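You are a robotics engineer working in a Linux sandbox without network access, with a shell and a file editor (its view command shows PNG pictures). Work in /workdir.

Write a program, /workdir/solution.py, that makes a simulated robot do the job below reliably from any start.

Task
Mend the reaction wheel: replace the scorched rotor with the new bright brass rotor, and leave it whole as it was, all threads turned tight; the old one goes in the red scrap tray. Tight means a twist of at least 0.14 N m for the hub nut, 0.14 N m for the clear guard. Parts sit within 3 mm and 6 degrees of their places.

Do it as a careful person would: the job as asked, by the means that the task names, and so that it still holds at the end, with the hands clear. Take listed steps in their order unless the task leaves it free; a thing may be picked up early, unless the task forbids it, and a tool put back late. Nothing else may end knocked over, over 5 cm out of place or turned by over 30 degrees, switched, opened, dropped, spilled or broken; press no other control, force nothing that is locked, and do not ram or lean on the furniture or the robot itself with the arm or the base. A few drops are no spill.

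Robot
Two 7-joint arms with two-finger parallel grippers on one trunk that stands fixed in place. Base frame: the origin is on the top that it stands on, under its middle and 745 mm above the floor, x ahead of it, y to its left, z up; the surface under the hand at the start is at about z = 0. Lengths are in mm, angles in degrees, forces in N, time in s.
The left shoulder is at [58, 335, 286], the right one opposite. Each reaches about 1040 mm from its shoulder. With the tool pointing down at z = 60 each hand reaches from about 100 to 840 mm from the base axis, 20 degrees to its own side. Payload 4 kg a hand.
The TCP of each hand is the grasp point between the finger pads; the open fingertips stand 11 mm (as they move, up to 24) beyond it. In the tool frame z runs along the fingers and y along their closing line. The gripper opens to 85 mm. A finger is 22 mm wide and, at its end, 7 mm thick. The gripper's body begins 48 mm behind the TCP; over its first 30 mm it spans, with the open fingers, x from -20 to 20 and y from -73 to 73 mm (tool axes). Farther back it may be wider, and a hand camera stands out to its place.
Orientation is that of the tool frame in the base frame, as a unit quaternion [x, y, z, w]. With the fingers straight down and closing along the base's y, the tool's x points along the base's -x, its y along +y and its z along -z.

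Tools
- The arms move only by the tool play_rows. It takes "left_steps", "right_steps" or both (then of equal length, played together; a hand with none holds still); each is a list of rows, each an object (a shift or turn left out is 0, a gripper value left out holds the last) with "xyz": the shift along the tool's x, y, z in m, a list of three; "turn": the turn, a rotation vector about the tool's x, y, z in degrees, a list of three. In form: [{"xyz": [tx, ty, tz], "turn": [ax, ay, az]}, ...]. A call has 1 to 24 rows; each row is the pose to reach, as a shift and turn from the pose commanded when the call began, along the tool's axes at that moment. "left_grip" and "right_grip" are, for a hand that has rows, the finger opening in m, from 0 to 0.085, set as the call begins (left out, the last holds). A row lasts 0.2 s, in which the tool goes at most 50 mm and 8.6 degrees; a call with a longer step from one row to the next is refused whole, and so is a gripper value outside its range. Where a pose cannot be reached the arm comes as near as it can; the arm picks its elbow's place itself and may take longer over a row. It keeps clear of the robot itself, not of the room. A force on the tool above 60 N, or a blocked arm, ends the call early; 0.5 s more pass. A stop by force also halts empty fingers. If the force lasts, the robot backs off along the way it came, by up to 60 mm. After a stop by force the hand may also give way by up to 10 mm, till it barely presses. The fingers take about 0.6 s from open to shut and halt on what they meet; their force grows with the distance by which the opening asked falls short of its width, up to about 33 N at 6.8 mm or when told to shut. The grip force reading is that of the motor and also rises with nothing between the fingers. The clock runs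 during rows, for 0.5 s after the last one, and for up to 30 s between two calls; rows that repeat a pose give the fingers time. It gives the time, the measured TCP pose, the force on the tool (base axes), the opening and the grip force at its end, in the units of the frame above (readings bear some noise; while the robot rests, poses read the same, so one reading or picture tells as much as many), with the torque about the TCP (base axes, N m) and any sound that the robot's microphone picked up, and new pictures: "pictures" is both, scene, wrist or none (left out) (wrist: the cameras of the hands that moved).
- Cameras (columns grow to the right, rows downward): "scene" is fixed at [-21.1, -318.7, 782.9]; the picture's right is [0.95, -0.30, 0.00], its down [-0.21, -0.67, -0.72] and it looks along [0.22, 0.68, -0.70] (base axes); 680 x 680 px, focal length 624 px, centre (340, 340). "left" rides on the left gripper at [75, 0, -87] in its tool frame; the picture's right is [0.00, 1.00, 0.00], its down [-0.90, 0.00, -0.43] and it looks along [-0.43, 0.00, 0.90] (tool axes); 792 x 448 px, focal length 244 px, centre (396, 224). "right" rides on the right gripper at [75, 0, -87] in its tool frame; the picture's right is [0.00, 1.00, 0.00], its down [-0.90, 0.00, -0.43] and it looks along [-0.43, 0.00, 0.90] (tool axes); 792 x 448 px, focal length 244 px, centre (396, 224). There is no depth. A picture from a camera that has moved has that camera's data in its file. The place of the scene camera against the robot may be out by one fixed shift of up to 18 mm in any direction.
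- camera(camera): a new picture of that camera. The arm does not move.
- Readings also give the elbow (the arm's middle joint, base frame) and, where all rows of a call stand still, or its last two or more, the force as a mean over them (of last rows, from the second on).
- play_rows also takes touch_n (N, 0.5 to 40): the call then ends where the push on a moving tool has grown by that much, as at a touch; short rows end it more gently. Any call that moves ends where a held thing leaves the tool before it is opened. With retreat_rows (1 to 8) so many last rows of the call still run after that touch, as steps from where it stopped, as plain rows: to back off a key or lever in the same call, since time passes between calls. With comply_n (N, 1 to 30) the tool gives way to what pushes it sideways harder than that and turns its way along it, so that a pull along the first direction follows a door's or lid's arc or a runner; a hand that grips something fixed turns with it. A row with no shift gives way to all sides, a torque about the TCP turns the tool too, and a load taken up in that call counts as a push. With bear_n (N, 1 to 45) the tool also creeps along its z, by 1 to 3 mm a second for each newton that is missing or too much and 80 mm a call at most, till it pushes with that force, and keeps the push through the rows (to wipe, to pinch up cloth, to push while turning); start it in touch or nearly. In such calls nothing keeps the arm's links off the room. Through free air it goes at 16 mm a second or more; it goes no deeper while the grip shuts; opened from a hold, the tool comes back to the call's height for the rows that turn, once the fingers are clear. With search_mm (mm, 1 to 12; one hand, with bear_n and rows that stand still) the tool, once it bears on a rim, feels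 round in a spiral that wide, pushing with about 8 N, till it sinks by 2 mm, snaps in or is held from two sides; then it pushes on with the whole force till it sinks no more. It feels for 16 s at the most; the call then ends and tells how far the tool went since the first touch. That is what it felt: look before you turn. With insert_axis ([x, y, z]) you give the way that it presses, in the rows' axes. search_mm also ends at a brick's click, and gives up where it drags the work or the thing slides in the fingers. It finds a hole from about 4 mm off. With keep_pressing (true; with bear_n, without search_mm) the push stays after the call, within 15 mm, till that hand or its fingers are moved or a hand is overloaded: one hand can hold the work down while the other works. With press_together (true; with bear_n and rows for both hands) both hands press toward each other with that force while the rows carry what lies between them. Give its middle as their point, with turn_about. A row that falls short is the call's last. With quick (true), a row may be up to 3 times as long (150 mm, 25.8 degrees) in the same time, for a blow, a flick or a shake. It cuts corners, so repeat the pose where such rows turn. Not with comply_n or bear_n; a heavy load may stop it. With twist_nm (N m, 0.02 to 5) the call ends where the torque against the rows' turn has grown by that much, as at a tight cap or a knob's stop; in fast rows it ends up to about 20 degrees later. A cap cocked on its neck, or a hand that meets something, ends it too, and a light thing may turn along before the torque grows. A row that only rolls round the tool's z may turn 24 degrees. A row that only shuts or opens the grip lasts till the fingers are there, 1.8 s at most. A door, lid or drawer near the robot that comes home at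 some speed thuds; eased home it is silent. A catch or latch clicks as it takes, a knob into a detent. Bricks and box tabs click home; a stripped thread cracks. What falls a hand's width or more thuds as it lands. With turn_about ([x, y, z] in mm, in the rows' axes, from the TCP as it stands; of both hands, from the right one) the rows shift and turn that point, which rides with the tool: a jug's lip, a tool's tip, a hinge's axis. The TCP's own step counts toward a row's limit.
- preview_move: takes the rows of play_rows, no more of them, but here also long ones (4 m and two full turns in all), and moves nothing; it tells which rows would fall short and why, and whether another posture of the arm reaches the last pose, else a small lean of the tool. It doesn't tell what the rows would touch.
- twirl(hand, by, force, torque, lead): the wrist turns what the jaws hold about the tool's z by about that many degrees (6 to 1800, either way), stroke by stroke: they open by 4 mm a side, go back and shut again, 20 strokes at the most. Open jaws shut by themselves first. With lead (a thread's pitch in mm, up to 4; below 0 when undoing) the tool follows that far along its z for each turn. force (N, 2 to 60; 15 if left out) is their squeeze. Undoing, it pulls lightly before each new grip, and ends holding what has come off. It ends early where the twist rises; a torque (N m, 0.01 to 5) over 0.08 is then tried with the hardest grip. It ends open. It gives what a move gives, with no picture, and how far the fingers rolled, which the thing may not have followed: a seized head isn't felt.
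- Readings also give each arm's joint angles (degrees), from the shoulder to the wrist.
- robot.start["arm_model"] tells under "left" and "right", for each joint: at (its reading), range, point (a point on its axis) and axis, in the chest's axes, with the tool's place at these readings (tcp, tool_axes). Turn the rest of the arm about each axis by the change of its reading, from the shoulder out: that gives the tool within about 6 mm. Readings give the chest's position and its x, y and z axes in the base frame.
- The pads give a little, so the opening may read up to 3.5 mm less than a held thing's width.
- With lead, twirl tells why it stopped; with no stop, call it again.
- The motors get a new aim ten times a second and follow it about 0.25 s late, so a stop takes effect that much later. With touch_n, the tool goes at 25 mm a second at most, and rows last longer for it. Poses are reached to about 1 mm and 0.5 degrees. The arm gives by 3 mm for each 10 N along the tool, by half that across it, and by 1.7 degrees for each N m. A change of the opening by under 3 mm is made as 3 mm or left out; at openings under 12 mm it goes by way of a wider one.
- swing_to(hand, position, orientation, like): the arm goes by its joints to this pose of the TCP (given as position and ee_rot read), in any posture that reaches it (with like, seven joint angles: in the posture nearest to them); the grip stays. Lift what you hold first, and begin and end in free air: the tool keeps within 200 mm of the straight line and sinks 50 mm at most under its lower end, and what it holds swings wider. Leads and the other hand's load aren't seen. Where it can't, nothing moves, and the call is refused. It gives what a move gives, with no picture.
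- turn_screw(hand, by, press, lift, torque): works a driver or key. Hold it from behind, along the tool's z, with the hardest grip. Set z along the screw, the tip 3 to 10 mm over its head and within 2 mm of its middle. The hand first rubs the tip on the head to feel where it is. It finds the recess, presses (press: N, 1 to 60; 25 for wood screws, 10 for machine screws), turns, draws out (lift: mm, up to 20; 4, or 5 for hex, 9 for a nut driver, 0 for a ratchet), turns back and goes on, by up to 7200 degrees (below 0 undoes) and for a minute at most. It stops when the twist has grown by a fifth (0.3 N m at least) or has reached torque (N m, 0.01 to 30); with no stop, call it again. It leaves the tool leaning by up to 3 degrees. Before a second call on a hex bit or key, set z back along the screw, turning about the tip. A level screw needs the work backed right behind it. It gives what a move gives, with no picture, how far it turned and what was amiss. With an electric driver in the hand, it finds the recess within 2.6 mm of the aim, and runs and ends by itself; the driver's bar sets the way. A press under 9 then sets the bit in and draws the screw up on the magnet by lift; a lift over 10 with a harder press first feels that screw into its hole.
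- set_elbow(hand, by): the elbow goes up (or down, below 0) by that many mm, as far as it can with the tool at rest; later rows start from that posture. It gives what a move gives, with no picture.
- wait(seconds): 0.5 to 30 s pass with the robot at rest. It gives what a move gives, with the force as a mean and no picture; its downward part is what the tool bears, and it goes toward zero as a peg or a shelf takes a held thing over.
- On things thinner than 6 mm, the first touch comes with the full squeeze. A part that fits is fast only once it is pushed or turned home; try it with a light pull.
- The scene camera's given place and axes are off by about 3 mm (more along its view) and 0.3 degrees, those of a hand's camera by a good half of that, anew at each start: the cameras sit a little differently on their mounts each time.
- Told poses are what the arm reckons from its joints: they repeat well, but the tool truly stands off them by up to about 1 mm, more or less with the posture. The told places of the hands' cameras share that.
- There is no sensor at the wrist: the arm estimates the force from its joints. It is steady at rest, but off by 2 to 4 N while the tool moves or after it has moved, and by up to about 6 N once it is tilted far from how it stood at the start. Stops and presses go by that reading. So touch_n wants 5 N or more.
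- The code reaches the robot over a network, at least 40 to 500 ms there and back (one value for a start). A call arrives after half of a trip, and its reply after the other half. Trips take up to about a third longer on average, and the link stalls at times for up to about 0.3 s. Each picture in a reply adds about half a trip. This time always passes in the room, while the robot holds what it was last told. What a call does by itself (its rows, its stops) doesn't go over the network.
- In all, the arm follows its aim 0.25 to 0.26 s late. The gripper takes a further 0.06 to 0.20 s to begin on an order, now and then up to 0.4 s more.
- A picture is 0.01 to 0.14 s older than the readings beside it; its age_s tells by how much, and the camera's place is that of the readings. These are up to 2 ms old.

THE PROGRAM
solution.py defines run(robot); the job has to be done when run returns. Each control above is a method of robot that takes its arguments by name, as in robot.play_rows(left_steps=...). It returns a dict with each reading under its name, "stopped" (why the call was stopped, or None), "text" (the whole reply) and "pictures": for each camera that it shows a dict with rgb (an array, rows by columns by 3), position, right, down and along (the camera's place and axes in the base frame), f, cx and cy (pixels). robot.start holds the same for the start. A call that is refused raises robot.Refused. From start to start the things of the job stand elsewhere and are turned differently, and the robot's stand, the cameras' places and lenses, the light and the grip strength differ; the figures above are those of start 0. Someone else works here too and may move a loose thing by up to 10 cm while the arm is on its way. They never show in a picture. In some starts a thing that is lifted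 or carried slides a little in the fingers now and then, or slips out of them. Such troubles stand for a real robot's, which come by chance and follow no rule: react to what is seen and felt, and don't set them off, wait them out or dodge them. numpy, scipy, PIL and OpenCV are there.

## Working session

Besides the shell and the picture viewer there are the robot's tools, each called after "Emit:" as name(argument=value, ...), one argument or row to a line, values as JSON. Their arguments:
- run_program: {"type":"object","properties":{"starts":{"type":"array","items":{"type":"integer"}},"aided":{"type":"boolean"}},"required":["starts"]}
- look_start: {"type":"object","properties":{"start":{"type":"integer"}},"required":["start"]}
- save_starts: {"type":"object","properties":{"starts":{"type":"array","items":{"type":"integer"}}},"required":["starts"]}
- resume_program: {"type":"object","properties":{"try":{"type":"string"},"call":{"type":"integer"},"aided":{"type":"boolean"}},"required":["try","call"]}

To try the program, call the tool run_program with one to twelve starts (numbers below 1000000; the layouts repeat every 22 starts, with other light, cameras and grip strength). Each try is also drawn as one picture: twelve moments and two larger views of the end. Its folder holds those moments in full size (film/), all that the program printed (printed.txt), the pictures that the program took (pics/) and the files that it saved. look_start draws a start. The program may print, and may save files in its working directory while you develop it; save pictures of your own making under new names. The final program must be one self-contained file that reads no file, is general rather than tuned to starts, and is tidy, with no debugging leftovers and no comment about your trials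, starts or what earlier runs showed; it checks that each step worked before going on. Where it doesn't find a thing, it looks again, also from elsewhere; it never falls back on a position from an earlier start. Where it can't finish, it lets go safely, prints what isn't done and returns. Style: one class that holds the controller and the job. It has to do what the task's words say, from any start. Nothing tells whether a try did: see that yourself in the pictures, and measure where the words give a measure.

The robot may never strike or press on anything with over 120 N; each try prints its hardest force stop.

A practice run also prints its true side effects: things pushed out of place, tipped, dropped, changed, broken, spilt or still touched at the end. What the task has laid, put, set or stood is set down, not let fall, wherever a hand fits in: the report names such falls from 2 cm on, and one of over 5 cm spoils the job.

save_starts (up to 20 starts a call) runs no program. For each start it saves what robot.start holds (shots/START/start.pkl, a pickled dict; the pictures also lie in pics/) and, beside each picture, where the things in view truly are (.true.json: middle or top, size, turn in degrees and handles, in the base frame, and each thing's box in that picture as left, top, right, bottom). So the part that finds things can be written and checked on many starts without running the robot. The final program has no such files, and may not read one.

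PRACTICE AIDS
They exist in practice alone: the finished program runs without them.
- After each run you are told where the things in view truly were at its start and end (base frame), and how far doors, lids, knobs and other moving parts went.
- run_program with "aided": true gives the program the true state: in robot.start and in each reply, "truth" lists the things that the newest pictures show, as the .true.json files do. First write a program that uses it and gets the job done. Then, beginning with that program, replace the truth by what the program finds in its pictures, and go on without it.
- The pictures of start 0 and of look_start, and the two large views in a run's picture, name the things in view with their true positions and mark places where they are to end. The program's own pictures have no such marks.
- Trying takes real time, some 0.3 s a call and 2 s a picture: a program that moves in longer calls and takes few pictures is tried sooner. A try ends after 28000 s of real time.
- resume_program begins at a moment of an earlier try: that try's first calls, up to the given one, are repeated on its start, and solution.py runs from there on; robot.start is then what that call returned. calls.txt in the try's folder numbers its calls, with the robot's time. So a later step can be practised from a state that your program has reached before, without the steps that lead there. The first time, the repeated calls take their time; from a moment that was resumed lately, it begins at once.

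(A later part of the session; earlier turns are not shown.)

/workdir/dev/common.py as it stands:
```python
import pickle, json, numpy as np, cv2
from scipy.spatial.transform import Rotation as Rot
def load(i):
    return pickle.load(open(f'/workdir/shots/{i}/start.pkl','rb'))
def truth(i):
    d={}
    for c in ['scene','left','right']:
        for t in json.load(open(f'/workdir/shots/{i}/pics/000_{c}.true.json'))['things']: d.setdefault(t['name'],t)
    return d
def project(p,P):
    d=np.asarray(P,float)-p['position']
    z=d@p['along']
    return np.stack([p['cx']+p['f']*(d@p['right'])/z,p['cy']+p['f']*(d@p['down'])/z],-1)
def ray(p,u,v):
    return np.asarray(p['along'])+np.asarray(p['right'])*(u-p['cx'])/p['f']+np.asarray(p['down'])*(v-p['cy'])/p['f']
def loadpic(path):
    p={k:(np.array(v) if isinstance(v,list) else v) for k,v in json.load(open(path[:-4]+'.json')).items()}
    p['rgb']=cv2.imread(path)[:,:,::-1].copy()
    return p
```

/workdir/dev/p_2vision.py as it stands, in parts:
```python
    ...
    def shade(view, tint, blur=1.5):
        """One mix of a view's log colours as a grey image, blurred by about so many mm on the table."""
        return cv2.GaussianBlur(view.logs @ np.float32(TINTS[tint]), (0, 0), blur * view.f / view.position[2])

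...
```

```bash
cd /workdir; cat dev/p_1motion.py
```

```text
    # ---------------------------------------------------------------- readings and rows

    def reading(self, name):
        return self.now[f"{self.hand}_{name}"]

    def measured(self, hand):
        return np.array(self.now[f"{hand}_position"], float), Rotation.from_quat(self.now[f"{hand}_ee_rot"])

    def rows(self, places, turns):
        """The rows that lead from the commanded pose through these tool poses."""
        at, turn = self.aim[self.hand]
        shifts = turn.inv().apply(places - at) / 1000
        rolls = (turn.inv() * turns).as_rotvec(degrees=True)
        return [{"xyz": shift.tolist(), "turn": roll.tolist()} for shift, roll in zip(shifts, rolls)]

    def play(self, places, turns, opening=None, free=True, **limits):
        """Play tool poses, one a row, and keep track of the commanded pose. Returns why it stopped, or None."""
        hand, first = self.hand, 0
        at, turn = self.aim[hand]
        swing = (turn.inv() * turns[0]).as_rotvec(degrees=True)
        extra = int(max(np.linalg.norm(places[0] - at) / 49, np.hypot(*swing[:2]) / 3, abs(swing[2]) / 20))
        if extra:
            shares = np.arange(1, extra + 2)[:-1, None] / (extra + 1)
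            places = np.r_[at + shares * (places[0] - at), places]
            turns = Rotation.concatenate([turn * Rotation.from_rotvec(shares * swing, degrees=True), turns])
        while first < len(places):
            count = int(np.ceil((len(places) - first) / np.ceil((len(places) - first) / 24)))
            swept = np.degrees((self.aim[hand][1].inv() * turns[first:first + count]).magnitude())
            count = max(1, int(np.argmax(np.append(swept, 180) > 170)))
            last = first + count - 1
            order = {f"{hand}_steps": self.rows(places[first:last + 1], turns[first:last + 1]), **limits}
            if opening is not None:
                order[f"{hand}_grip"] = opening / 1000
            length = np.linalg.norm(places[last] - self.aim[hand][0])
            self.now = self.robot.play_rows(**order)
            at, turn = self.measured(hand)
            stop = self.now["stopped"] or ("out of reach" if "out of reach" in self.now["text"] else None)
            if stop:
                self.aim[hand] = at, turn
            else:
                gain = min(0.3 + length / 400, 0.9) if free else 0
                error = (turns[last].inv() * turn).as_rotvec()
                self.aim[hand] = (places[last] + gain * (at - places[last]),
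                                  turns[last] * Rotation.from_rotvec(error * min(gain, 0.4)))
            if self.held and opening is None and self.reading("gripper_width") < PARTS[self.held].width - 6:
                self.resync()
                raise Dropped(f"the {self.held} left the fingers")
            if stop:
                self.resync()
                return stop
            first = last + 1
        return None

    def resync(self):
        """Take the measured place and heading as the hand's pose, after a move that ended early."""
        at, turn = self.measured(self.hand)
        self.pose[self.hand] = Pose(at, float(bearing(turn.apply([0, 1, 0])) + 90), self.pose[self.hand].lean)

    def grip(self, opening):
        """Set the opening with the hand at rest, and return the width that is read."""
        at, turn = self.aim[self.hand]
        self.play(np.array([at, at]), Rotation.concatenate([turn, turn]), opening=opening, free=False)
        return self.reading("gripper_width")

    # ---------------------------------------------------------------- the arm's shape and the room

    @staticmethod
    def fingertip(opening):
        """How far the fingertips stand beyond the TCP."""
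        return np.interp(opening, [0, 28, 42, 56, 70, 85], [24.2, 23.8, 22.3, 19.8, 16, 11])

    def polar(self, hand, pose):
        """A pose as bearing and distance from the arm's foot, height, roll of the wrist, and lean."""
        shift = pose.at[:2] - self.shoulder[hand][:2]
        azimuth = bearing(shift)
        return np.array([azimuth, np.hypot(*shift), pose.at[2], wrap(pose.heading - azimuth), pose.lean])

    def tool_poses(self, hand, polar):
        """Tool places and turns for polar poses, and the tilt that was added to bring the wrist in reach."""
        azimuth, radius, height, roll, lean = np.atleast_2d(polar).T
        places = np.c_[self.shoulder[hand][:2] + radius[:, None] * unit(azimuth), height]
        upright = Rotation.from_euler("ZXY", np.c_[azimuth + roll, np.full_like(roll, 180), lean], degrees=True)
        across = np.c_[unit(azimuth + 90), np.zeros_like(roll)]
        tilt = np.zeros_like(roll)
        for _ in range(8):
            turns = Rotation.from_rotvec(across * tilt[:, None], degrees=True) * upright
            span = np.linalg.norm(places - HAND * turns.apply([0, 0, 1]) - self.shoulder[hand], axis=1)
            tilt = np.clip(tilt + (np.clip(span, NEAREST, FARTHEST) - span) / 5.4, -35, 35)
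        return places, turns, tilt

    def elbows(self, hand, wrists):
        """Where the elbow stands, at its highest, for these wrist places."""
        line = wrists - self.shoulder[hand]
        span = np.linalg.norm(line, axis=1, keepdims=True)
        line = line / span
        up = [0, 0, 1] - line * line[:, 2:]
        along = (span ** 2 + UPPER_ARM ** 2 - FOREARM ** 2) / (2 * span)
        rise = np.sqrt(np.maximum(UPPER_ARM ** 2 - along ** 2, 0))
        return self.shoulder[hand] + along * line + rise * up / np.linalg.norm(up, axis=1, keepdims=True)

    def hand_balls(self, opening):
        """Balls (x, y, z, radius) in the tool frame that cover the hand."""
        tip, half = self.fingertip(opening), opening / 2
        balls = [(0, 0, -75, 34), (0, 0, -105, 40), (-40, 0, -100, 24), (84, 0, -97, 23), (55, 0, -112, 14)]
        balls += [(0, 0, z, 41) for z in (-140, -180, -220, -260)] + [(0, 0, -HAND, 54)]
        for side in (-1, 1):
            balls += [(0, side * (half - 1), tip - 11, 11), (0, side * (half + 2), tip - 28, 13),
                      (0, side * (half + 10), tip - 60, 21), (0, side * (44 + half / 5), -90, 21),
                      (58, side * 24, -145, 26)]
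        return np.array(balls, float)

    def rest_pose(self, hand):
        """Where an idle hand waits: drawn in, or turned outward if its arm stands among the work."""
        if hand != self.near:
            return self.lookout(hand)
        side = np.sign(self.shoulder[hand][1])
        return Pose(np.array([self.shoulder[hand][0], self.shoulder[hand][1] + 310 * side, HIGH]), 90 * side, 0)

    def lookout(self, hand):
        """The pose from which a hand's camera sees the table around the arm's foot."""
        return Pose(np.array([230, 250 * np.sign(self.shoulder[hand][1]), HIGH]), 0, 0)

    @staticmethod
    def outside(*overshoots):
        """The distance to a solid, from how far a point lies beyond each of its pairs of faces."""
        overshoots = np.array(np.broadcast_arrays(*overshoots))
        return np.linalg.norm(np.maximum(overshoots, 0), axis=0) + np.minimum(overshoots.max(0), 0)

    @staticmethod
    def off_line(points, one, other):
        line = np.subtract(other, one)
        share = np.clip((points - one) @ line / (line @ line), 0, 1)
        return np.linalg.norm(points - one - share[..., None] * line, axis=-1)

    def off_robot(self, hand, points):
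        """The distance from points to the mast and to the other arm at rest."""
        x, y, z = np.moveaxis(points, -1, 0)
        other = HANDS[hand == "left"]
        shoulder = self.shoulder[other]
        elbow = self.elbows(other, self.rest_pose(other).at[None] + [0, 0, HAND])[0]
        return np.min([
            self.outside(np.hypot(x, y) - 51, z - 50),
            self.outside(np.hypot(x, y) - 42, z - 90),
            self.outside(abs(x + 25) - 98, abs(y) - 29, abs(z - 99) - 10),
            self.outside(np.hypot(x + 85, y) - 37, abs(z - 108) - 19),
            self.off_line(points, (-3, 0, 100), (-200, 0, 900)) - 22,
            self.off_line(points, shoulder * [1, 1, 0], shoulder) - 49,
            self.off_line(points, shoulder - [0, 0, 25], elbow) - 62], axis=0)

    def off_things(self, points, skip=()):
        """The distance from points to the things on the table, but for those to skip."""
        z = points[..., 2]
        gaps = [np.full(z.shape, 999.0)]
        if self.leaflet is not None:
            x, y = local(points, self.leaflet)
            face = np.stack([-y, z], -1) @ unit(LEAFLET_LEAN)
            gaps.append(self.outside(abs(x) - LEAFLET_HALF, np.maximum(face, y - LEAFLET_FOOT), z - LEAFLET_RISE) - 12)
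        if self.tray is not None and "tray" not in skip:
            x, y = local(points, self.tray)
            gaps.append(self.outside(abs(self.outside(abs(x) - 63, abs(y) - 48)) - 3, z - 30))
        if self.wheel is not None and "wheel" not in skip:
            x, y = local(points, self.wheel)
            gaps.append(self.outside(abs(x) - 60, abs(y) - 60, z - PLATE_TOP - 2))
            solids = [(41, 22), (22, 30), (5, SHAFT_TOP)]
            solids += [(PARTS[name].radius, PARTS[name].seat + PARTS[name].height) for name in self.stack]
            gaps += [self.outside(np.hypot(x, y) - radius, z - top) for radius, top in solids]
        for name, foot in self.loose.items():
            if name not in skip and name != self.held:
                out = np.linalg.norm(points[..., :2] - foot[:2], axis=-1)
                gaps.append(self.outside(out - PARTS[name].radius, z - foot[2] - PARTS[name].height))
        return np.min(gaps, axis=0)

    def clearance(self, hand, polar, opening, load=None, skip=()):
        """For each polar pose: the least gap around the arm and its load, and the tilt that the pose needs."""
        places, turns, tilt = self.tool_poses(hand, polar)
        balls = self.hand_balls(opening)
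        if load:
            part = PARTS[load]
            foot = self.fingertip(part.width) + part.tip
            balls = np.r_[balls, [(*(part.radius - 6) * unit(a), foot - 6, 6) for a in range(0, 360, 30)],
                          [(0, 0, foot - 6, 6)]]
        points = places[:, None] + np.einsum("nij,kj->nki", turns.as_matrix(), balls[:, :3])
        shoulder = self.shoulder[hand]
        own = self.off_line(points, shoulder * [1, 1, 0], shoulder) - 60
        gaps = np.min([self.off_robot(hand, points), self.off_things(points, skip), own], axis=0) - balls[:, 3]
        wrists = places - HAND * turns.apply([0, 0, 1])
        elbows = self.elbows(hand, wrists)
        share = np.linspace(0, 0.8, 5)[:, None]
        links = np.concatenate([elbows[:, None] + share * (end - elbows)[:, None] for end in (wrists, shoulder)], 1)
        link_gaps = np.minimum(self.off_robot(hand, links), self.off_things(links)) - 48
        return np.minimum(gaps.min(1), link_gaps.min(1)), tilt

    # ---------------------------------------------------------------- moves

    def timed(self, way, step, roll_step=8.0, ease=True):
        """Tool poses along a polar way, one a row, of at most step mm each and gentle at both ends."""
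        fine = np.concatenate([np.linspace(one, other, 30) for one, other in zip(way, way[1:])])
        places, turns, _ = self.tool_poses(self.hand, fine)
        cost = np.maximum(np.linalg.norm(np.diff(places, axis=0), axis=1) / step,
                          np.degrees((turns[:-1].inv() * turns[1:]).magnitude()) / roll_step)
        clock = np.r_[0, np.cumsum(cost + 1e-9)]
        ramp = [0.3, 0.65] if ease and clock[-1] > 2.5 else []
        beats = np.array(ramp + [1] * max(1, int(np.ceil(clock[-1] - 2 * sum(ramp)))) + ramp[::-1])
        times = np.cumsum(beats) / beats.sum() * clock[-1]
        return self.tool_poses(self.hand, np.array([np.interp(times, clock, column) for column in fine.T]).T)[:2]

    def reachable(self, way):
        """Whether the robot itself finds this polar way in reach."""
        places, turns = self.timed(way, 60, 25, ease=False)
        keep = np.unique(np.linspace(0, len(places) - 1, min(len(places), 24)).round().astype(int))
        at, turn = self.aim[self.hand]
        swept = np.degrees((turn.inv() * turns[keep]).magnitude())
        keep = keep[:max(1, int(np.argmax(np.append(swept, 180) > 170)))]
        try:
            reply = self.robot.preview_move(**{f"{self.hand}_steps": self.rows(places[keep], turns[keep])})
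        except self.robot.Refused:
            return True
        return "fall short" not in reply["text"]

    def routes(self, goal):
        """The polar ways from the hand's pose to a goal that keep clear of everything, the best first."""
        start, end = self.polar(self.hand, self.pose[self.hand]), self.polar(self.hand, goal)
        floor = max(start[2], end[2])
        ways = [[start, end]]
        for top in [floor] + [z for z in (floor + 40, floor + 90, 310, HIGH) if z > floor + 20]:
            rise, fall = (np.r_[pose[:2], top, pose[3:]] for pose in (start, end))
            ways.append([start, rise, fall, end])
            for bulge in (0, -90, 90, -200):
                for first, second in ((0.25, 0.75), (0.02, 0.5), (0.5, 0.98)):
                    out, back = rise + first * (fall - rise), rise + second * (fall - rise)
                    out[3], back[3] = rise[3], fall[3]
                    for via in (out, back):
                        via[1] = np.clip(via[1] + bulge, 200, 700)
                    ways.append([start, rise, out, back, fall, end])
        opening = max(self.reading("gripper_width"), 20)
        ranked = []
        for way in ways:
            fine = np.concatenate([np.linspace(one, other, 120 // (len(way) - 1)) for one, other in zip(way, way[1:])])
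            gaps, tilt = self.clearance(self.hand, fine, opening, self.held)
            if gaps.min() < min(3, gaps[0] - 1, gaps[-1] - 1) or abs(tilt).max() > 30:
                continue
            places = self.tool_poses(self.hand, fine)[0]
            steps = np.linalg.norm(np.diff(places, axis=0), axis=1) + 0.6 * abs(np.diff(fine[:, 3]))
            ranked.append((steps @ (1 + np.clip(25 - gaps[1:], 0, 25) ** 2 / 40 + abs(tilt[1:]) / 15), len(ranked), way))
        return [way for _, _, way in sorted(ranked)]

    def travel(self, goal, then=None, opening=None):
        """Go to a pose by a clear route, from which the pose "then" must be in reach too."""
        onward = [] if then is None else [self.polar(self.hand, then)]
        for attempt in range(3):
            for way in self.routes(goal)[:4]:
                if self.reachable(way + onward):
                    stop = self.play(*self.timed(way, 24 if self.held else 45), opening=opening)
                    if stop is None:
                        self.pose[self.hand] = goal
                        return
                    break
            if attempt < 2:
                self.raise_elbow()
        raise Trouble("there is no clear way to " + str(np.round(goal.at)))

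    def raise_elbow(self):
        try:
            self.now = self.robot.set_elbow(hand=self.hand, by=250)
        except self.robot.Refused:
            pass

    def shift(self, goal, step=20, roll_step=8.0, **options):
        """Go straight to a pose near by. Returns why the move stopped, or None."""
        way = [self.polar(self.hand, self.pose[self.hand]), self.polar(self.hand, goal)]
        stop = self.play(*self.timed(way, step, roll_step, ease=step > 5), **options)
        if stop is None:
            self.pose[self.hand] = goal
        return stop

    def settle(self, goal, step=20, **options):
        """Go straight to a pose near by, and try again till the hand stands within half a millimetre of it."""
        for _ in range(3):
            stop = self.shift(goal, step, **options)
            if stop or np.linalg.norm((self.measured(self.hand)[0] - goal.at) * [1, 1, 0.5]) < 0.6:
                break
        return stop

    def raised(self, by, pose=None):
        pose = pose or self.pose[self.hand]
        return pose._replace(at=pose.at + [0, 0, by])

    def use(self, hand):
        """Make this the working hand; the other one goes to rest first."""
        if self.hand not in (None, hand):
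            self.rest()
        self.hand = hand

    def rest(self):
        if np.linalg.norm(self.pose[self.hand].at - self.rest_pose(self.hand).at) > 5:
            self.travel(self.rest_pose(self.hand))
            self.square_up()

    def square_up(self):
        """Bring the arm back into its upright plane, with the hand high in free air."""
        hand = self.hand
        at, turn = self.aim[hand]
        azimuth, _, _, roll, _ = self.polar(hand, self.pose[hand])
        wrist = at - HAND * turn.apply([0, 0, 1])
        elbow = self.elbows(hand, wrist[None])[0]
        if np.linalg.norm(self.reading("elbow") - elbow) < 30:
            return
        upper, fore, tool = (bearing([link[2], link[:2] @ unit(azimuth)]) % 360
                             for link in (elbow - self.shoulder[hand], wrist - elbow, at - wrist))
        sense = np.sign(self.robot.start["arm_model"][hand]["axis"][0][2])
        like = [sense * azimuth, wrap(upper), 0, wrap(fore - upper), 0, wrap(tool - fore), sense * roll]
        try:
            self.now = self.robot.swing_to(hand=hand, position=at.tolist(), orientation=turn.as_quat().tolist(),
                                           like=[float(angle) for angle in like])
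        except self.robot.Refused:
            return
        self.aim[hand] = self.measured(hand)

    # ---------------------------------------------------------------- where and how to take a part

    def grasp_pose(self, name, foot, heading, lean=0):
        """The pose in which the hand holds a part whose foot is at this place."""
        part = PARTS[name]
        sine, cosine = np.sin(np.radians(lean)), np.cos(np.radians(lean))
        back = self.fingertip(part.width)
        return Pose(np.array([*foot[:2] - (back - 6) * sine * unit(heading),
                              foot[2] + part.tip + 11 * abs(sine) + back * cosine]), heading, lean)

    def grasps(self, hand, name, foot, leans=(0, 10, -10, 20, -20, 30, -30), skip=(), spare=14):
        """The clear ways for a hand to hold a part at this place, as (cost, pose), the best first."""
        azimuth = bearing(foot[:2] - self.shoulder[hand][:2])
        poses = [self.grasp_pose(name, foot, azimuth + roll, lean) for lean in leans for roll in range(-150, 151, 10)]
        low = np.array([self.polar(hand, pose) for pose in poses])
        found = [self.clearance(hand, low + [0, 0, rise, 0, 0], PARTS[name].width + spare, skip=(name, *skip))
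                 for rise in (0, 30, 60)]
        gaps, tilt = np.min([gap for gap, _ in found], axis=0), found[0][1]
        costs = np.clip(20 - gaps, 0, 20) + abs(low[:, 4]) + abs(low[:, 3]) / 30
        return [(costs[k], poses[k]) for k in np.argsort(costs) if gaps[k] > 2 and abs(tilt[k]) < 0.2]

    def stroke_range(self, hand):
        """The headings between which a hand can turn over the wheel, at every height of the work."""
        rolls = np.arange(-140, 141, 5)
        azimuth = bearing(self.wheel[:2] - self.shoulder[hand][:2])
        gaps = np.full(len(rolls), 999.0)
        for name, rise in (("guard", 0), ("guard", 10), ("nut", 0), ("disc", 0)):
            foot = np.array([*self.wheel[:2], PARTS[name].seat + rise])
            polar = [self.polar(hand, self.grasp_pose(name, foot, azimuth + roll)) for roll in rolls]
            gap, tilt = self.clearance(hand, np.array(polar), PARTS[name].width + 14, skip=("wheel",))
            gaps = np.minimum(gaps, np.where(abs(tilt) < 0.2, gap, -1))
        spans = [(size * 5 + min(gaps[k:k + size + 1].min(), 15) * 2 - abs(rolls[k] + size * 2.5) / 4, k, size)
                 for size in (30, 24, 18, 12) for k in range(len(rolls) - size) if gaps[k:k + size + 1].min() > 4]
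        if not spans:
            return None
        _, k, size = max(spans)
        return azimuth + rolls[k], azimuth + rolls[k + size]
```

```bash
cd /workdir; cat dev/p_2vision.py; cat dev/dbg_survey.py; cat dev/data.py; cat dev/t11.py
```

```text
    # ---------------------------------------------------------------- pictures

    def snap(self):
        """A new view from the working hand's camera, with what the hand and its load hide blanked out."""
        return self.view(self.hand, self.robot.camera(camera=self.hand)["pictures"][self.hand])

    def view(self, hand, picture):
        axes = np.stack([picture[axis] for axis in ("right", "down", "along")], 1)
        view = View(hand, np.array(picture["position"], float), axes, picture["f"],
                    np.array([picture["cx"], picture["cy"]]) - 0.5, np.log(picture["rgb"].astype(np.float32) + 12))
        opening = self.now[f"{hand}_gripper_width"]
        finger = (SHUT_FINGER + (OPEN_FINGER - SHUT_FINGER) * opening / 85) * view.f
        outlines = [view.centre + finger, view.centre + finger * [-1, 1]]
        if self.held:
            part, (at, turn) = PARTS[self.held], self.measured(hand)
            rim = [(*(part.radius + 3) * unit(angle), self.fingertip(opening) + part.tip + z)
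                   for angle in range(0, 360, 20) for z in (2, -part.height)]
            outlines.append(cv2.convexHull(np.float32(self.project(view, at + turn.apply(rim)))))
        for outline in outlines:
            cv2.fillPoly(view.logs, [np.int32(outline)], (np.nan,) * 3)
        return view

    def project(self, view, points, mount=None):
        """The pixels of points in a view, allowing for how the camera sits on its mount."""
        mount = self.mount[view.hand] if mount is None else mount
        axes = view.axes @ Rotation.from_rotvec(mount[3:], degrees=True).as_matrix()
        kind = np.asarray(points).dtype.type
        rays = (points - kind(view.position + view.axes @ mount[:3])) @ kind(axes)
        return kind(view.centre) + kind(view.f) * rays[..., :2] / np.maximum(rays[..., 2:], 1)

    def sample(self, view, image, points):
        """The values of a view's image at points of the room; NaN where they aren't seen."""
        pixels = np.float32(self.project(view, points)).reshape(len(points), -1, 2)
        values = cv2.remap(image, pixels, None, cv2.INTER_LINEAR, borderValue=(np.nan,) * 4)
        return values.reshape(points.shape[:-1] + image.shape[2:])

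    @staticmethod
    def shade(view, tint, blur=1.5):
        """One mix of a view's log colours as a grey image, blurred by about so many mm on the table."""
        return cv2.GaussianBlur(view.logs @ np.float32(TINTS[tint]), (0, 0), blur * view.f / view.position[2])

    @staticmethod
    def grid(middle, reach, step, height=0.0):
        """A square of points on a level plane."""
        line = np.arange(-round(reach / step), round(reach / step) + 1) * step
        x, y = np.meshgrid(middle[0] + line, middle[1] + line, indexing="ij")
        return np.float32(np.stack([x, y, np.full_like(x, height, float)], -1))

    @staticmethod
    def peaks(scores, apart, count):
        """The indices of the highest scores that lie some cells apart."""
        scores = np.float32(np.nan_to_num(scores, nan=-9))
        tops = np.argwhere(scores >= cv2.dilate(scores, np.ones((2 * apart + 1,) * 2, np.uint8)))
        return [tuple(top) for top in tops[np.argsort(-scores[tuple(tops.T)])[:count]]]

    # ---------------------------------------------------------------- finders

    def blobs(self, views, blob, middle, reach, count=6):
        """Round things that stand out from what is around them, as (score, xy), the best first."""
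        step = max(blob.inside / 6, 2) if reach > 40 else 1
        cells = self.grid(middle, reach, min(step, 6))
        around = np.float32(np.c_[unit(np.arange(0, 360, 22.5)), np.zeros(16)])
        scores = 0
        for view in views:
            image = self.shade(view, blob.tint)
            facing = (view.position - cells) @ around.T > blob.outside
            edges = cells[:, :, None] + blob.outside * around
            edges[..., 2] = np.where(facing, blob.foot, blob.top)
            contrast = (self.sample(view, image, cells[:, :, None] + blob.inside * around + [0, 0, blob.top])
                        - self.sample(view, image, edges))
            ranked = np.sort(np.nan_to_num(np.clip(contrast, -0.2, 1), nan=-0.2), axis=-1)
            scores = scores + np.maximum(ranked[..., 3:9].mean(-1), 0)
        scores = cv2.GaussianBlur(np.float32(scores), (0, 0), 1)
        return [(scores[top], np.float64(cells[top][:2])) for top in self.peaks(scores, 6, count)]

    def matches(self, looks, stencil, guess, reach, step, turns, count=1):
        """The places (x, y, turn) at which a stencil of (x, y, z, value) fits the images, as (score, place)."""
        cells = self.grid(guess, reach, step)
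        scores = np.zeros((len(turns), *cells.shape[:2]))
        for score, turn in zip(scores, turns):
            points = cells[:, :, None] + np.float32(Rotation.from_euler("z", turn, degrees=True).apply(stencil[:, :3]))
            for view, image in looks:
                values = self.sample(view, image, points)
                seen = np.float32(np.isfinite(values))
                values, share = np.nan_to_num(values), np.maximum(seen.sum(-1, keepdims=True), 1)
                values = (values - values.sum(-1, keepdims=True) / share) * seen
                wanted = (np.float32(stencil[:, 3]) - (seen @ np.float32(stencil[:, 3:])) / share) * seen
                spread = ((values ** 2).sum(-1) + 0.01 * len(stencil)) * ((wanted ** 2).sum(-1) + 1e-3)
                score += np.maximum((values * wanted).sum(-1) / np.sqrt(spread), 0) ** 3 * seen.mean(-1)
        best = scores.max(0)
        return [(best[top], np.array([*cells[top][:2], turns[scores[:, top[0], top[1]].argmax()]], float))
                for top in self.peaks(best, 4, count)]

    def refined(self, looks, stencil, place, reach, swing):
        """The best fit of a stencil near a place, as (score, place), found in ever finer steps."""
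        while True:
            score, place = self.matches(looks, stencil, place, reach, reach / 4, place[2] + np.linspace(-1, 1, 7) * swing)[0]
            if reach < 3:
                return score, place
            reach, swing = reach / 2.5, swing / 2.5

    def find_wheel(self, views, middle, reach):
        """The wheel's plate, known by the bright screws in its dark blue corners, as (score, place)."""
        looks = [(view, self.shade(view, "pale", 1.0 if view.position[2] > 350 else 1.6)) for view in views]
        cells, turns = self.grid(middle, reach + SCREW_RADIUS, 2.5, SCREW_TOP), np.arange(0, 90, 3)
        votes = np.zeros((len(turns), *cells.shape[:2]), np.float32)
        for view, image in looks:
            flat = np.nan_to_num(self.sample(view, image, cells), nan=9)
            dots = cv2.morphologyEx(flat, cv2.MORPH_TOPHAT, cv2.getStructuringElement(cv2.MORPH_ELLIPSE, (7, 7)))
            dots = cv2.dilate(np.minimum(dots, 0.4), np.ones((2, 2), np.uint8))
            for vote, turn in zip(votes, turns):
                shifts = np.round(SCREW_RADIUS * unit(turn + np.arange(45, 360, 90)) / 2.5).astype(int)
                four = np.array([np.roll(dots, -shift, (0, 1)) for shift in shifts])
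                vote += np.maximum(four.sum(0) - 2 * four.max(0), 0)
        quarter = [(50, 50, SCREW_TOP, 3)]
        for x, y, z, value in ((56, 42, 12, 0), (44, 42, 12, 0), (54, 30, 12, 0), (54, 14, 12, 0), (72, 45, 6, 1), (72, 15, 6, 1)):
            quarter += [(x, y, z, value), (y, x, z, value)]
        stencil = np.array([(x * a, y * b, z, value) for x, y, z, value in quarter for a in (-1, 1) for b in (-1, 1)])
        found = [self.matches(looks, stencil, cells[top], 4, 2, turns[votes[:, top[0], top[1]].argmax()] + np.arange(-2, 3, 2))[0]
                 for top in self.peaks(votes.max(0), 3, 50)]
        return self.refined(looks, stencil, max(found, key=lambda fit: fit[0])[1], 4, 3)

    def find_tray(self, views, middle, reach):
        """The red tray, as (score, place)."""
        stencil = []
        for inset, value in ((8, 1), (1.5, 1), (-1.5, 0), (-8, 0)):
            for share in np.linspace(-0.85, 0.85, 5):
                for side, (z, taper) in itertools.product((-1, 1), ((29, 0), (2, 3))):
                    stencil += [(side * (65 - taper - inset), share * 50, z, value),
                                (share * 65, side * (50 - taper - inset), z, value)]
        stencil = np.array(stencil)
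        looks = [(view, np.minimum(self.shade(view, "red"), 1)) for view in views]
        found = [self.matches(looks, stencil, xy, 30, 6, np.arange(0, 180, 12))[0]
                 for _, xy in self.blobs(views, TRAY, middle, reach, count=3)]
        return self.refined(looks, stencil, max(found, key=lambda fit: fit[0])[1], 6, 8)

    def find_leaflet(self, views, middle, reach):
        """The leaflet, known by its drawing of the wheel from above and the other dark drawings, as (score, place)."""
        eye = [(4, 0, 0), (-4, 0, 0)] + [(*26 * unit(a), 1) for a in range(0, 360, 60)] + [(*(46 + a % 90 / 4) * unit(a), 0) for a in range(0, 360, 45)]
        face = eye + [(*radius * unit(a), value) for radius, value in ((9, 0), (19, 1), (33, 1), (43, 0))
                      for a in range(0, 360, 45)]
        for share, side, (out, value) in itertools.product((-40, -15, 15, 40), (-1, 1), ((47, 0), (57, 1))):
            face += [(side * out, share, value), (share, side * out, value)]
        for u, v, radius in LEAFLET_MARKS:
            face += [(*(u, v) + out * unit(a), value) for out, value in ((radius - 5, 0), (radius + 7, 1))
                     for a in range(0, 360, 60)]
        lean = np.radians(LEAFLET_LEAN)
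        stencil = np.array([(u, v * np.sin(lean), (v + LEAFLET_EYE[1]) * np.cos(lean), value) for u, v, value in face])
        looks = [(view, self.shade(view, "light", 2)) for view in views]
        rough = self.matches(looks, stencil[:len(eye)], middle, reach, 7, np.arange(0, 360, 20), count=20)
        found = [self.matches(looks, stencil, place, 9, 3, place[2] + np.arange(-36, 37, 3))[0] for _, place in rough]
        score, place = self.refined(looks, stencil, max(found, key=lambda fit: fit[0])[1], 4, 3)
        place[:2] -= LEAFLET_EYE[0] * unit(place[2]) + LEAFLET_EYE[1] * np.sin(lean) * unit(place[2] + 90)
        return score, place

    # ---------------------------------------------------------------- fine measures

    def screws(self, view, place):
        """The plate's screws that a close view shows, as (bearing on the plate, pixel)."""
        out = np.hypot(*np.moveaxis(self.grid((0, 0), 6, 0.2)[..., :2], -1, 0))
        head = cv2.GaussianBlur(np.float32(np.select([out < 1.7, out < 4], [0, 1], 0.3)), (0, 0), 3)
        image, found = np.exp(view.logs).mean(-1), []
        for angle in range(45, 360, 90):
            cells = self.grid(place[:2] + SCREW_RADIUS * unit(place[2] + angle), 10, 0.2, SCREW_TOP)
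            patch = self.sample(view, image, cells)
            if np.isfinite(patch).mean() > 0.85:
                fits = cv2.matchTemplate(np.nan_to_num(patch, nan=np.nanmedian(patch)), head, cv2.TM_CCOEFF_NORMED)
                top = np.array(np.unravel_index(fits.argmax(), fits.shape))
                if fits.max() > 0.62:
                    found.append((angle, self.project(view, cells[tuple(top + len(head) // 2)])))
        return found

    def fit_wheel(self, views, place, calibrate=False):
        """The wheel's place from its screws in close views, or None; several views also give the camera's mount."""
        seen = [(view, angle, pixel) for view in views for angle, pixel in self.screws(view, place)]
        known = self.mount[views[0].hand]
        leeway = np.array([2, 2, 2, 0.25, 0.25, 0.25]) * (1 if calibrate else 1e-3)

        def misfits(values):
            return np.concatenate([(self.project(view, [*values[:2] + SCREW_RADIUS * unit(values[2] + angle), SCREW_TOP],
                                                 known + values[3:] * leeway) - pixel) / 0.3
                                   for view, angle, pixel in seen] + [values[3:]])

        while len(seen) >= 2 * len(views):
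            fit = least_squares(misfits, np.r_[place, np.zeros(6)], loss="soft_l1", f_scale=2)
            errors = np.linalg.norm(fit.fun[:-6].reshape(-1, 2), axis=1)
            if errors.max() < 4:
                self.mount[views[0].hand] = known + fit.x[3:] * leeway * calibrate
                return fit.x[:3]
            seen.pop(errors.argmax())
        return None

    def outline(self, view, name, foot):
        """The foot of a round part from its outline in a close view, and the share of the outline that fits."""
        radius, low, high = RIMS[name]
        around, offsets = unit(np.arange(0, 360, 5)), np.arange(-4, 4.01, 0.1)
        middle, share = np.array(foot[:2], float), 0
        for _ in range(3):
            heights = foot[2] + np.where(around @ (view.position[:2] - middle) > radius, low, high)
            points = np.dstack([middle + around[:, None] * (radius + offsets)[:, None], heights[:, None] + 0 * offsets])
            colours = cv2.GaussianBlur(self.sample(view, np.exp(view.logs / 2), points), (9, 1), 3)
            slopes = np.linalg.norm(np.gradient(colours, axis=1), axis=-1)
            good = np.isfinite(slopes).all(1)
            if good.sum() < 30:
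                return foot, 0
            edges, normals = offsets[slopes[good].argmax(1)], np.c_[around, np.ones(len(around))][good]
            fit = least_squares(lambda values: np.r_[normals @ values - edges, values[2]], np.zeros(3),
                                loss="cauchy", f_scale=0.3)
            middle = middle + fit.x[:2]
            share = np.mean(abs(fit.fun[:-1]) < 0.6) * (abs(fit.x[2]) < 1.5)
        return np.array([*middle, foot[2]]), share

    def bare(self, view, cells):
        """Which cells of a grid on the table show nothing but its even top."""
        step = cells[1, 0, 0] - cells[0, 0, 0]
        flat = self.sample(view, cv2.GaussianBlur(view.logs, (0, 0), max(0.8, 1.5 * view.f / view.position[2])), cells)
        slopes = np.hypot(*(np.linalg.norm(slope, axis=-1) for slope in np.gradient(flat, step, axis=(0, 1))))
        return slopes < 0.02

    def table_map(self, views):
        """A grid on the table, and for each cell how far the bare top reaches around it."""
        cells = self.grid(self.wheel, 700, 4)
        beside = abs(np.linalg.norm(cells[..., :2] - self.wheel[:2], axis=-1) - 120) < 20
        top = np.zeros(cells.shape[:2], bool)
        for view in views:
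            even = cv2.erode(np.uint8(self.bare(view, cells)), np.ones((3, 3), np.uint8))
            labels = cv2.connectedComponents(even, connectivity=4)[1]
            shares = np.bincount(labels[beside], minlength=2)[1:] / beside.sum()
            if shares.max() > 0.15:
                top |= labels == shares.argmax() + 1
        return cells, 4 * cv2.distanceTransform(np.uint8(top), cv2.DIST_L2, 5) + 2


import time, pickle
np.set_printoptions(precision=1, suppress=True, linewidth=200)
class Dbg(Mender):
    t0 = time.time()
    T = {}
    def say(self, *a):
        print(f"[{time.time()-self.t0:.0f}r t={self.now['time']}]", *a, flush=True)
    def keep(self, t):
        if t['name'] != 'leaflet' or abs(t['centre'][1] - (150 if self.near == 'left' else -300)) < 330: self.T[t['name']] = t
    def snap(self, cam, tag):
        r = self.robot.camera(camera=cam)
        for t in r.get('truth', []): self.keep(t)
        pickle.dump({'pic': r['pictures'][cam], 'cam': cam, 'st': {k: v for k, v in r.items() if k != 'pictures'}}, open(f'{tag}.pkl', 'wb'))
    def play(self, *a, **k):
        stop = super().play(*a, **k)
        if stop: self.say('STOP', stop, self.now['text'][-400:])
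        return stop
    def reachable(self, way):
        ok = super().reachable(way)
        if not ok: self.say('not reachable', way[-1])
        return ok
    def hover(self, xy, heading, height):
        for z in (height, height + 40, height + 90, height + 160):
            for back in (75, 40, 0):
                pose = Pose(np.array([*xy - back * unit(heading), z]), heading, 0)
                gap, tilt = self.clearance(self.hand, self.polar(self.hand, pose), 85)
                if gap[0] > 10 and abs(tilt[0]) < 15 and abs(self.polar(self.hand, pose)[3]) < 160:
                    return self.travel(pose)
        raise Trouble('no hover')
    def go(self):
        for t in self.now.get('truth', []): self.keep(t)
        side = {h: np.sign(self.shoulder[h][1]) for h in HANDS}
        for hand in (self.far, self.near):
            self.use(hand)
            self.shift(self.raised(HIGH - self.pose[hand].at[2]), 40)
            self.snap(hand, f'up_{hand}')
            self.travel(self.lookout(hand))
            self.snap(hand, f'back_{hand}')
        self.rest()
        self.snap(self.near, 'rest')
        self.snap('scene', 'scene')
        t = self.T
        self.wheel = np.array([*t['wheel motor base']['centre'][:2], t['wheel motor base']['yaw']])
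        self.tray = np.array([*t['scrap']['top'][:2], t['scrap']['yaw']])
        brass = self.loose['brass rotor'] = np.array([*t['bright brass rotor']['centre'][:2], 0])
        if 'leaflet' in t and np.linalg.norm(np.array(t['leaflet']['centre'][:2]) - self.wheel[:2]) < 520:
            l = t['leaflet']; self.leaflet = np.array([*(l['centre'][:2] - 96 * unit(l['yaw'] + 90)), l['yaw']])
        spans = {h: self.stroke_range(h) for h in HANDS}
        main = max(HANDS, key=lambda h: -1 if spans[h] is None else spans[h][1] - spans[h][0] + (h == 'right'))
        lo, hi = spans[main]
        self.say('main', main, lo, hi, 'leaflet', self.leaflet)
        self.use(main)
        for k, heading in enumerate((lo, (lo + hi) / 2, hi)):
            try:
                self.travel(Pose(np.array([*self.wheel[:2], 135]), heading, 0)); self.snap(main, f'wheel{k}')
            except Trouble as e: self.say('TROUBLE wheel', e)
        jobs = []
        for tag, name, foot in (('brass', 'brass rotor', brass), ('tray', 'scorched rotor', np.r_[self.tray[:2], 4])):
            opts = [(c + 8 * (h != main), k, h, p) for h in HANDS for k, (c, p) in enumerate(self.grasps(h, name, foot, spare=8)[:1])]
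            jobs.append((tag, foot, *min(opts, key=lambda o: o[0])[2:]))
        for tag, foot, h, p in sorted(jobs, key=lambda j: j[2] != main):
            try:
                self.use(h); self.say(tag, h, p.lean)
                self.hover(foot[:2], p.heading, 100 if tag == 'brass' else 140); self.snap(h, tag)
            except Trouble as e: self.say('TROUBLE', tag, e)
        self.say('end')

def run(robot):
    Dbg(robot).go()
from common import *
import glob,os
np.set_printoptions(precision=2,suppress=True,linewidth=220)
RUNS=sorted(glob.glob('/workdir/runs/01[45]_start*'),key=lambda d:int(d.split('start')[-1])%22)
LEAF={2:(-242,-310,75),13:(-213,-208,99)}
def get(d):
    n=int(d.split('start')[-1]);P={os.path.basename(f)[:-4]:pickle.load(open(f,'rb')) for f in glob.glob(d+'/*.pkl')}
    T=truth(n%22)
    leaf=LEAF.get(n%22) or ((*T['leaflet']['centre'][:2],T['leaflet']['yaw']) if 'leaflet' in T else None)
    if leaf:
        a=np.radians(leaf[2]+90);leaf=np.array([leaf[0]-96*np.cos(a),leaf[1]-96*np.sin(a),leaf[2]])
    return n,P,dict(wheel=np.array([*T['wheel motor base']['centre'][:2],T['wheel motor base']['yaw']]),tray=np.array([*T['scrap']['top'][:2],T['scrap']['yaw']]),brass=np.array(T['bright brass rotor']['centre'][:2]),leaf=leaf)
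exec(''.join(open(f).read() for f in sorted(glob.glob('/workdir/dev/p_*.py'))))
class R: pass
def mender(n):
    r=R();r.start=load(n%22);return Mender(r)
def fake(m,h,p,w=85):
    s=m.robot.start;q=s['pictures'][h];A=lambda p:np.stack([p[k] for k in('right','down','along')],1)
    R0=Rot.from_quat(s[h+'_ee_rot']).as_matrix();off=R0.T@(q['position']-s[h+'_position']);Rm=A(p)@A(q).T@R0
    Rm=Rot.from_matrix(Rm);m.now=dict(m.now,**{h+'_position':p['position']-Rm.apply(off),h+'_ee_rot':Rm.as_quat(),h+'_gripper_width':w});m.hand=h
    return m.view(h,p)
def view(m,P,k): return fake(m,P[k]['cam'],P[k]['pic'])
from data import *
import time
for d in RUNS:
    n,P,T=get(d);m=mender(n)
    V=[view(m,P,k) for k in ('back_'+m.far,'up_'+m.near,'back_'+m.near,'rest')]
    t0=time.time();sw,w=m.find_wheel(V,(100,0),680);t1=time.time();st,t=m.find_tray(V,(100,0),680);t2=time.time()
    b=m.blobs(V,BLOBS['brass rotor'],(100,0),680);t3=time.time();sl,l=m.find_leaflet(V,w,560);t4=time.time()
    e=lambda a,b,p:np.r_[a[:2]-b[:2],wrap(a[2]-b[2],p)].round(0)
    print(n,'W %.2f'%sw,e(w,T['wheel'],90),'T %.2f'%st,e(t,T['tray'],180),'B %.2f %.2f'%(b[0][0],b[1][0]),(b[0][1]-T['brass']).round(0),'L %.2f'%sl,l.round(0) if T['leaf'] is None else e(l,T['leaf'],360),np.diff([t0,t1,t2,t3,t4]).round(1))
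```

```bash
cd /workdir; python3 - <<'E'
import re
s=open('dev/p_2vision.py').read()
s=s.replace("((8, 1), (1.5, 1), (-1.5, 0), (-8, 0))","((10, 1), (4, 1), (-4, 0), (-10, 0))").replace("((29, 0), (2, 3))","((30, 0), (3, 2))").replace('np.minimum(self.shade(view, "red"), 1))','np.minimum(self.shade(view, "red"), 0.6))')
open('dev/p_2vision.py','w').write(s)
E
cd dev; nproc; timeout 550 python3 t11.py; cat t7.py; cat sheet.py; cat common.py; cat log.sh
```

```text
2
22 W 1.07 [1. 1. 0.] T 0.68 [ 2. -1.  1.] B 1.56 0.26 [0. 3.] L 2.21 [-1.  1. -0.] [0.4 0.6 1.1 1.9]
23 W 1.03 [ 1.  1. -0.] T 0.93 [-0.  2.  1.] B 1.18 0.20 [ 5. -2.] L 1.45 [0. 2. 0.] [0.3 0.5 1.  1.9]
2 W 0.41 [-1.  3.  0.] T 1.18 [2. 2. 1.] B 1.61 0.19 [-0. -1.] L 0.79 [2. 1. 0.] [0.3 0.5 1.  1.7]
25 W 1.11 [0. 4. 0.] T 1.12 [-2.  1.  0.] B 1.20 0.25 [0. 4.] L 1.80 [-1.  3.  0.] [0.3 0.5 1.1 1.7]
4 W 0.59 [ 4. -5.  0.] T 0.69 [-1. -2.  0.] B 0.74 0.27 [ 5. -2.] L 0.94 [  1. -10.   0.] [0.3 0.5 1.  1.7]
5 W 0.81 [ 4. -2. -0.] T 1.07 [ 3.  1. -0.] B 1.12 0.18 [ 5. -1.] L 1.67 [0. 2. 0.] [0.3 0.5 1.  1.7]
6 W 0.49 [-6.  3. -0.] T 0.97 [ 0.  1. -1.] B 0.99 0.32 [ 0. -1.] L 1.65 [-4.  2.  1.] [0.3 0.5 0.9 1.7]
7 W 1.06 [-2. -4.  0.] T 1.01 [-1. -1. -0.] B 1.21 0.29 [-1. -3.] L 1.57 [-1.  1.  0.] [0.3 0.5 0.9 1.7]
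8 W 0.69 [-3. -1. -0.] T 0.88 [-1. -1.  0.] B 1.24 0.22 [-3. -2.] L 1.11 [-3. -0. -0.] [0.3 0.4 1.  1.6]
9 W 0.77 [-4. -2.  0.] T 0.72 [ 0. -0.  0.] B 1.27 0.20 [-2.  0.] L 0.63 [-150.  -36.   71.] [0.3 0.5 1.  1.7]
32 W 0.53 [-4.  2. -1.] T 1.08 [0. 0. 1.] B 1.58 0.24 [ 0. -2.] L 0.08 [-258. -385.   32.] [0.3 0.5 1.  1.7]
11 W 1.14 [ 0. -2. -0.] T 1.05 [-1.  0.  0.] B 1.16 0.23 [-1.  1.] L 1.77 [-2.  3. -0.] [0.3 0.5 1.  1.6]
12 W 0.92 [-1. -1.  0.] T 1.16 [-0. -1. -0.] B 1.22 0.28 [-3.  0.] L 1.56 [ 1.  2. -1.] [0.3 0.5 1.  1.7]
13 W 0.19 [ 2.  7. -1.] T 1.13 [-0. -2. -0.] B 1.84 0.19 [ 2. -0.] L 0.68 [2. 1. 1.] [0.3 0.5 1.  1.7]
14 W 1.03 [-3. -0.  0.] T 1.05 [ 1. -1. -0.] B 1.16 0.33 [-2.  0.] L 1.49 [-3.  3.  1.] [0.3 0.5 1.  1.5]
15 W 1.02 [-1. -1.  0.] T 0.86 [ 0. -1.  1.] B 1.16 0.35 [ 0. -1.] L 1.41 [ 1. -2. -1.] [0.3 0.4 0.9 1.6]
16 W 1.24 [ 0. -3.  0.] T 1.08 [-0.  0.  0.] B 1.25 0.25 [2. 2.] L 1.52 [-2.  3.  0.] [0.3 0.4 0.9 1.6]
17 W 0.85 [1. 0. 0.] T 0.62 [-2. -1. -0.] B 1.16 0.32 [-0.  2.] L 1.48 [-3.  1.  0.] [0.3 0.5 0.9 1.6]
18 W 1.07 [ 0. -0.  0.] T 0.89 [-2. -2.  0.] B 1.19 0.31 [-3.  2.] L 1.58 [ 0.  1. -1.] [0.2 0.4 0.9 1.6]
19 W 0.64 [ 2. -1.  0.] T 0.88 [-2. -1.  0.] B 1.40 0.32 [ 1. -1.] L 1.44 [-2. -4.  0.] [0.3 0.5 1.  1.7]
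20 W 0.70 [ 1. -0. -1.] T 1.03 [ 1. -0. -0.] B 1.14 0.25 [-1.  2.] L 1.55 [-1.  3.  0.] [0.3 0.5 0.9 1.5]
21 W 1.05 [1. 1. 0.] T 1.05 [1. 1. 0.] B 1.70 0.34 [-1.  2.] L 1.61 [-2.  2.  0.] [0.3 0.4 0.9 1.6]
from common import *
import glob,time
src=''.join(open(f).read() for f in sorted(glob.glob('/workdir/dev/p_*.py')))
exec(src)
class R: pass
def make(i):
    r=R();r.start=load(i);m=Mender(r);t=truth(i)
    m.wheel=np.array([*t['wheel motor base']['centre'][:2],t['wheel motor base']['yaw']])
    m.tray=np.array([*t['scrap']['top'][:2],t['scrap']['yaw']])
    m.loose['brass rotor']=np.array([*t['bright brass rotor']['centre'][:2],0])
    if 'leaflet' in t:
        l=t['leaflet'];m.leaflet=np.array([*(l['centre'][:2]-96*unit(l['yaw']+90)),l['yaw']])
    return m
if __name__=='__main__':
  m=make(0)
  p,t,_=m.tool_poses('right',np.array([30,400,100,20,20.]));print(t.as_matrix().round(2), m.grasp_pose('nut',np.zeros(3),50,20))
  for i in range(22):
    m=make(i);o=[];t0=time.time()
    for h in HANDS:
        s=m.stroke_range(h);az=bearing(m.wheel[:2]-m.shoulder[h][:2])
        f=lambda g:'-' if not g else '%.0f/l%d'%(g[0][0],g[0][1].lean)
        o.append('%s: stroke %s rotor %s brass %s tray %s'%(h[0],'-' if s is None else (np.array(s)-az).round(),f(m.grasps(h,'brass rotor',np.r_[m.wheel[:2],30],(0,),('wheel',))),f(m.grasps(h,'brass rotor',m.loose['brass rotor'])),f(m.grasps(h,'scorched rotor',np.r_[m.tray[:2],4],spare=8))))
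    print(i,' | '.join(o),round(time.time()-t0,2))
import sys,pickle,glob,cv2,numpy as np
# sheet.py out cols files...
ims=[]
for f in sys.argv[3:]:
    im=pickle.load(open(f,'rb'))['pic']['rgb'][:,:,::-1] if f.endswith('pkl') else cv2.imread(f)
    if im.shape[:2]!=(448,792):
        k=min(448/im.shape[0],792/im.shape[1]);s=cv2.resize(im,None,fx=k,fy=k,interpolation=cv2.INTER_AREA);im=np.zeros((448,792,3),np.uint8);im[:s.shape[0],:s.shape[1]]=s
    im=np.ascontiguousarray(im);cv2.putText(im,f.split('runs/')[-1][:-4],(5,440),0,.6,(0,255,255),2);ims.append(im)
c=int(sys.argv[2])
while len(ims)%c: ims.append(ims[0]*0)
out=np.vstack([np.hstack(ims[k:k+c]) for k in range(0,len(ims),c)])
if out.shape[1]>2000: out=cv2.resize(out,None,fx=2000/out.shape[1],fy=2000/out.shape[1],interpolation=cv2.INTER_AREA)
cv2.imwrite(sys.argv[1],out)
import pickle, json, numpy as np, cv2
from scipy.spatial.transform import Rotation as Rot
def load(i):
    return pickle.load(open(f'/workdir/shots/{i}/start.pkl','rb'))
def truth(i):
    d={}
    for c in ['scene','left','right']:
        for t in json.load(open(f'/workdir/shots/{i}/pics/000_{c}.true.json'))['things']: d.setdefault(t['name'],t)
    return d
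def project(p,P):
    d=np.asarray(P,float)-p['position']
    z=d@p['along']
    return np.stack([p['cx']+p['f']*(d@p['right'])/z,p['cy']+p['f']*(d@p['down'])/z],-1)
def ray(p,u,v):
    return np.asarray(p['along'])+np.asarray(p['right'])*(u-p['cx'])/p['f']+np.asarray(p['down'])*(v-p['cy'])/p['f']
def loadpic(path):
    p={k:(np.array(v) if isinstance(v,list) else v) for k,v in json.load(open(path[:-4]+'.json')).items()}
    p['rgb']=cv2.imread(path)[:,:,::-1].copy()
    return p
d=/workdir/runs/$(ls /workdir/runs | grep -E "^${1:-[0-9]}" | tail -1)
sed -e 's/ T=\[[^]]*\]//' -e 's/ stop=None//' -e 's/\.0\b//g' -e 's/ g=[0-9.]*//' -e 's/ [0-9]*r t=/ t=/' $d/printed.txt | cut -c1-150
```

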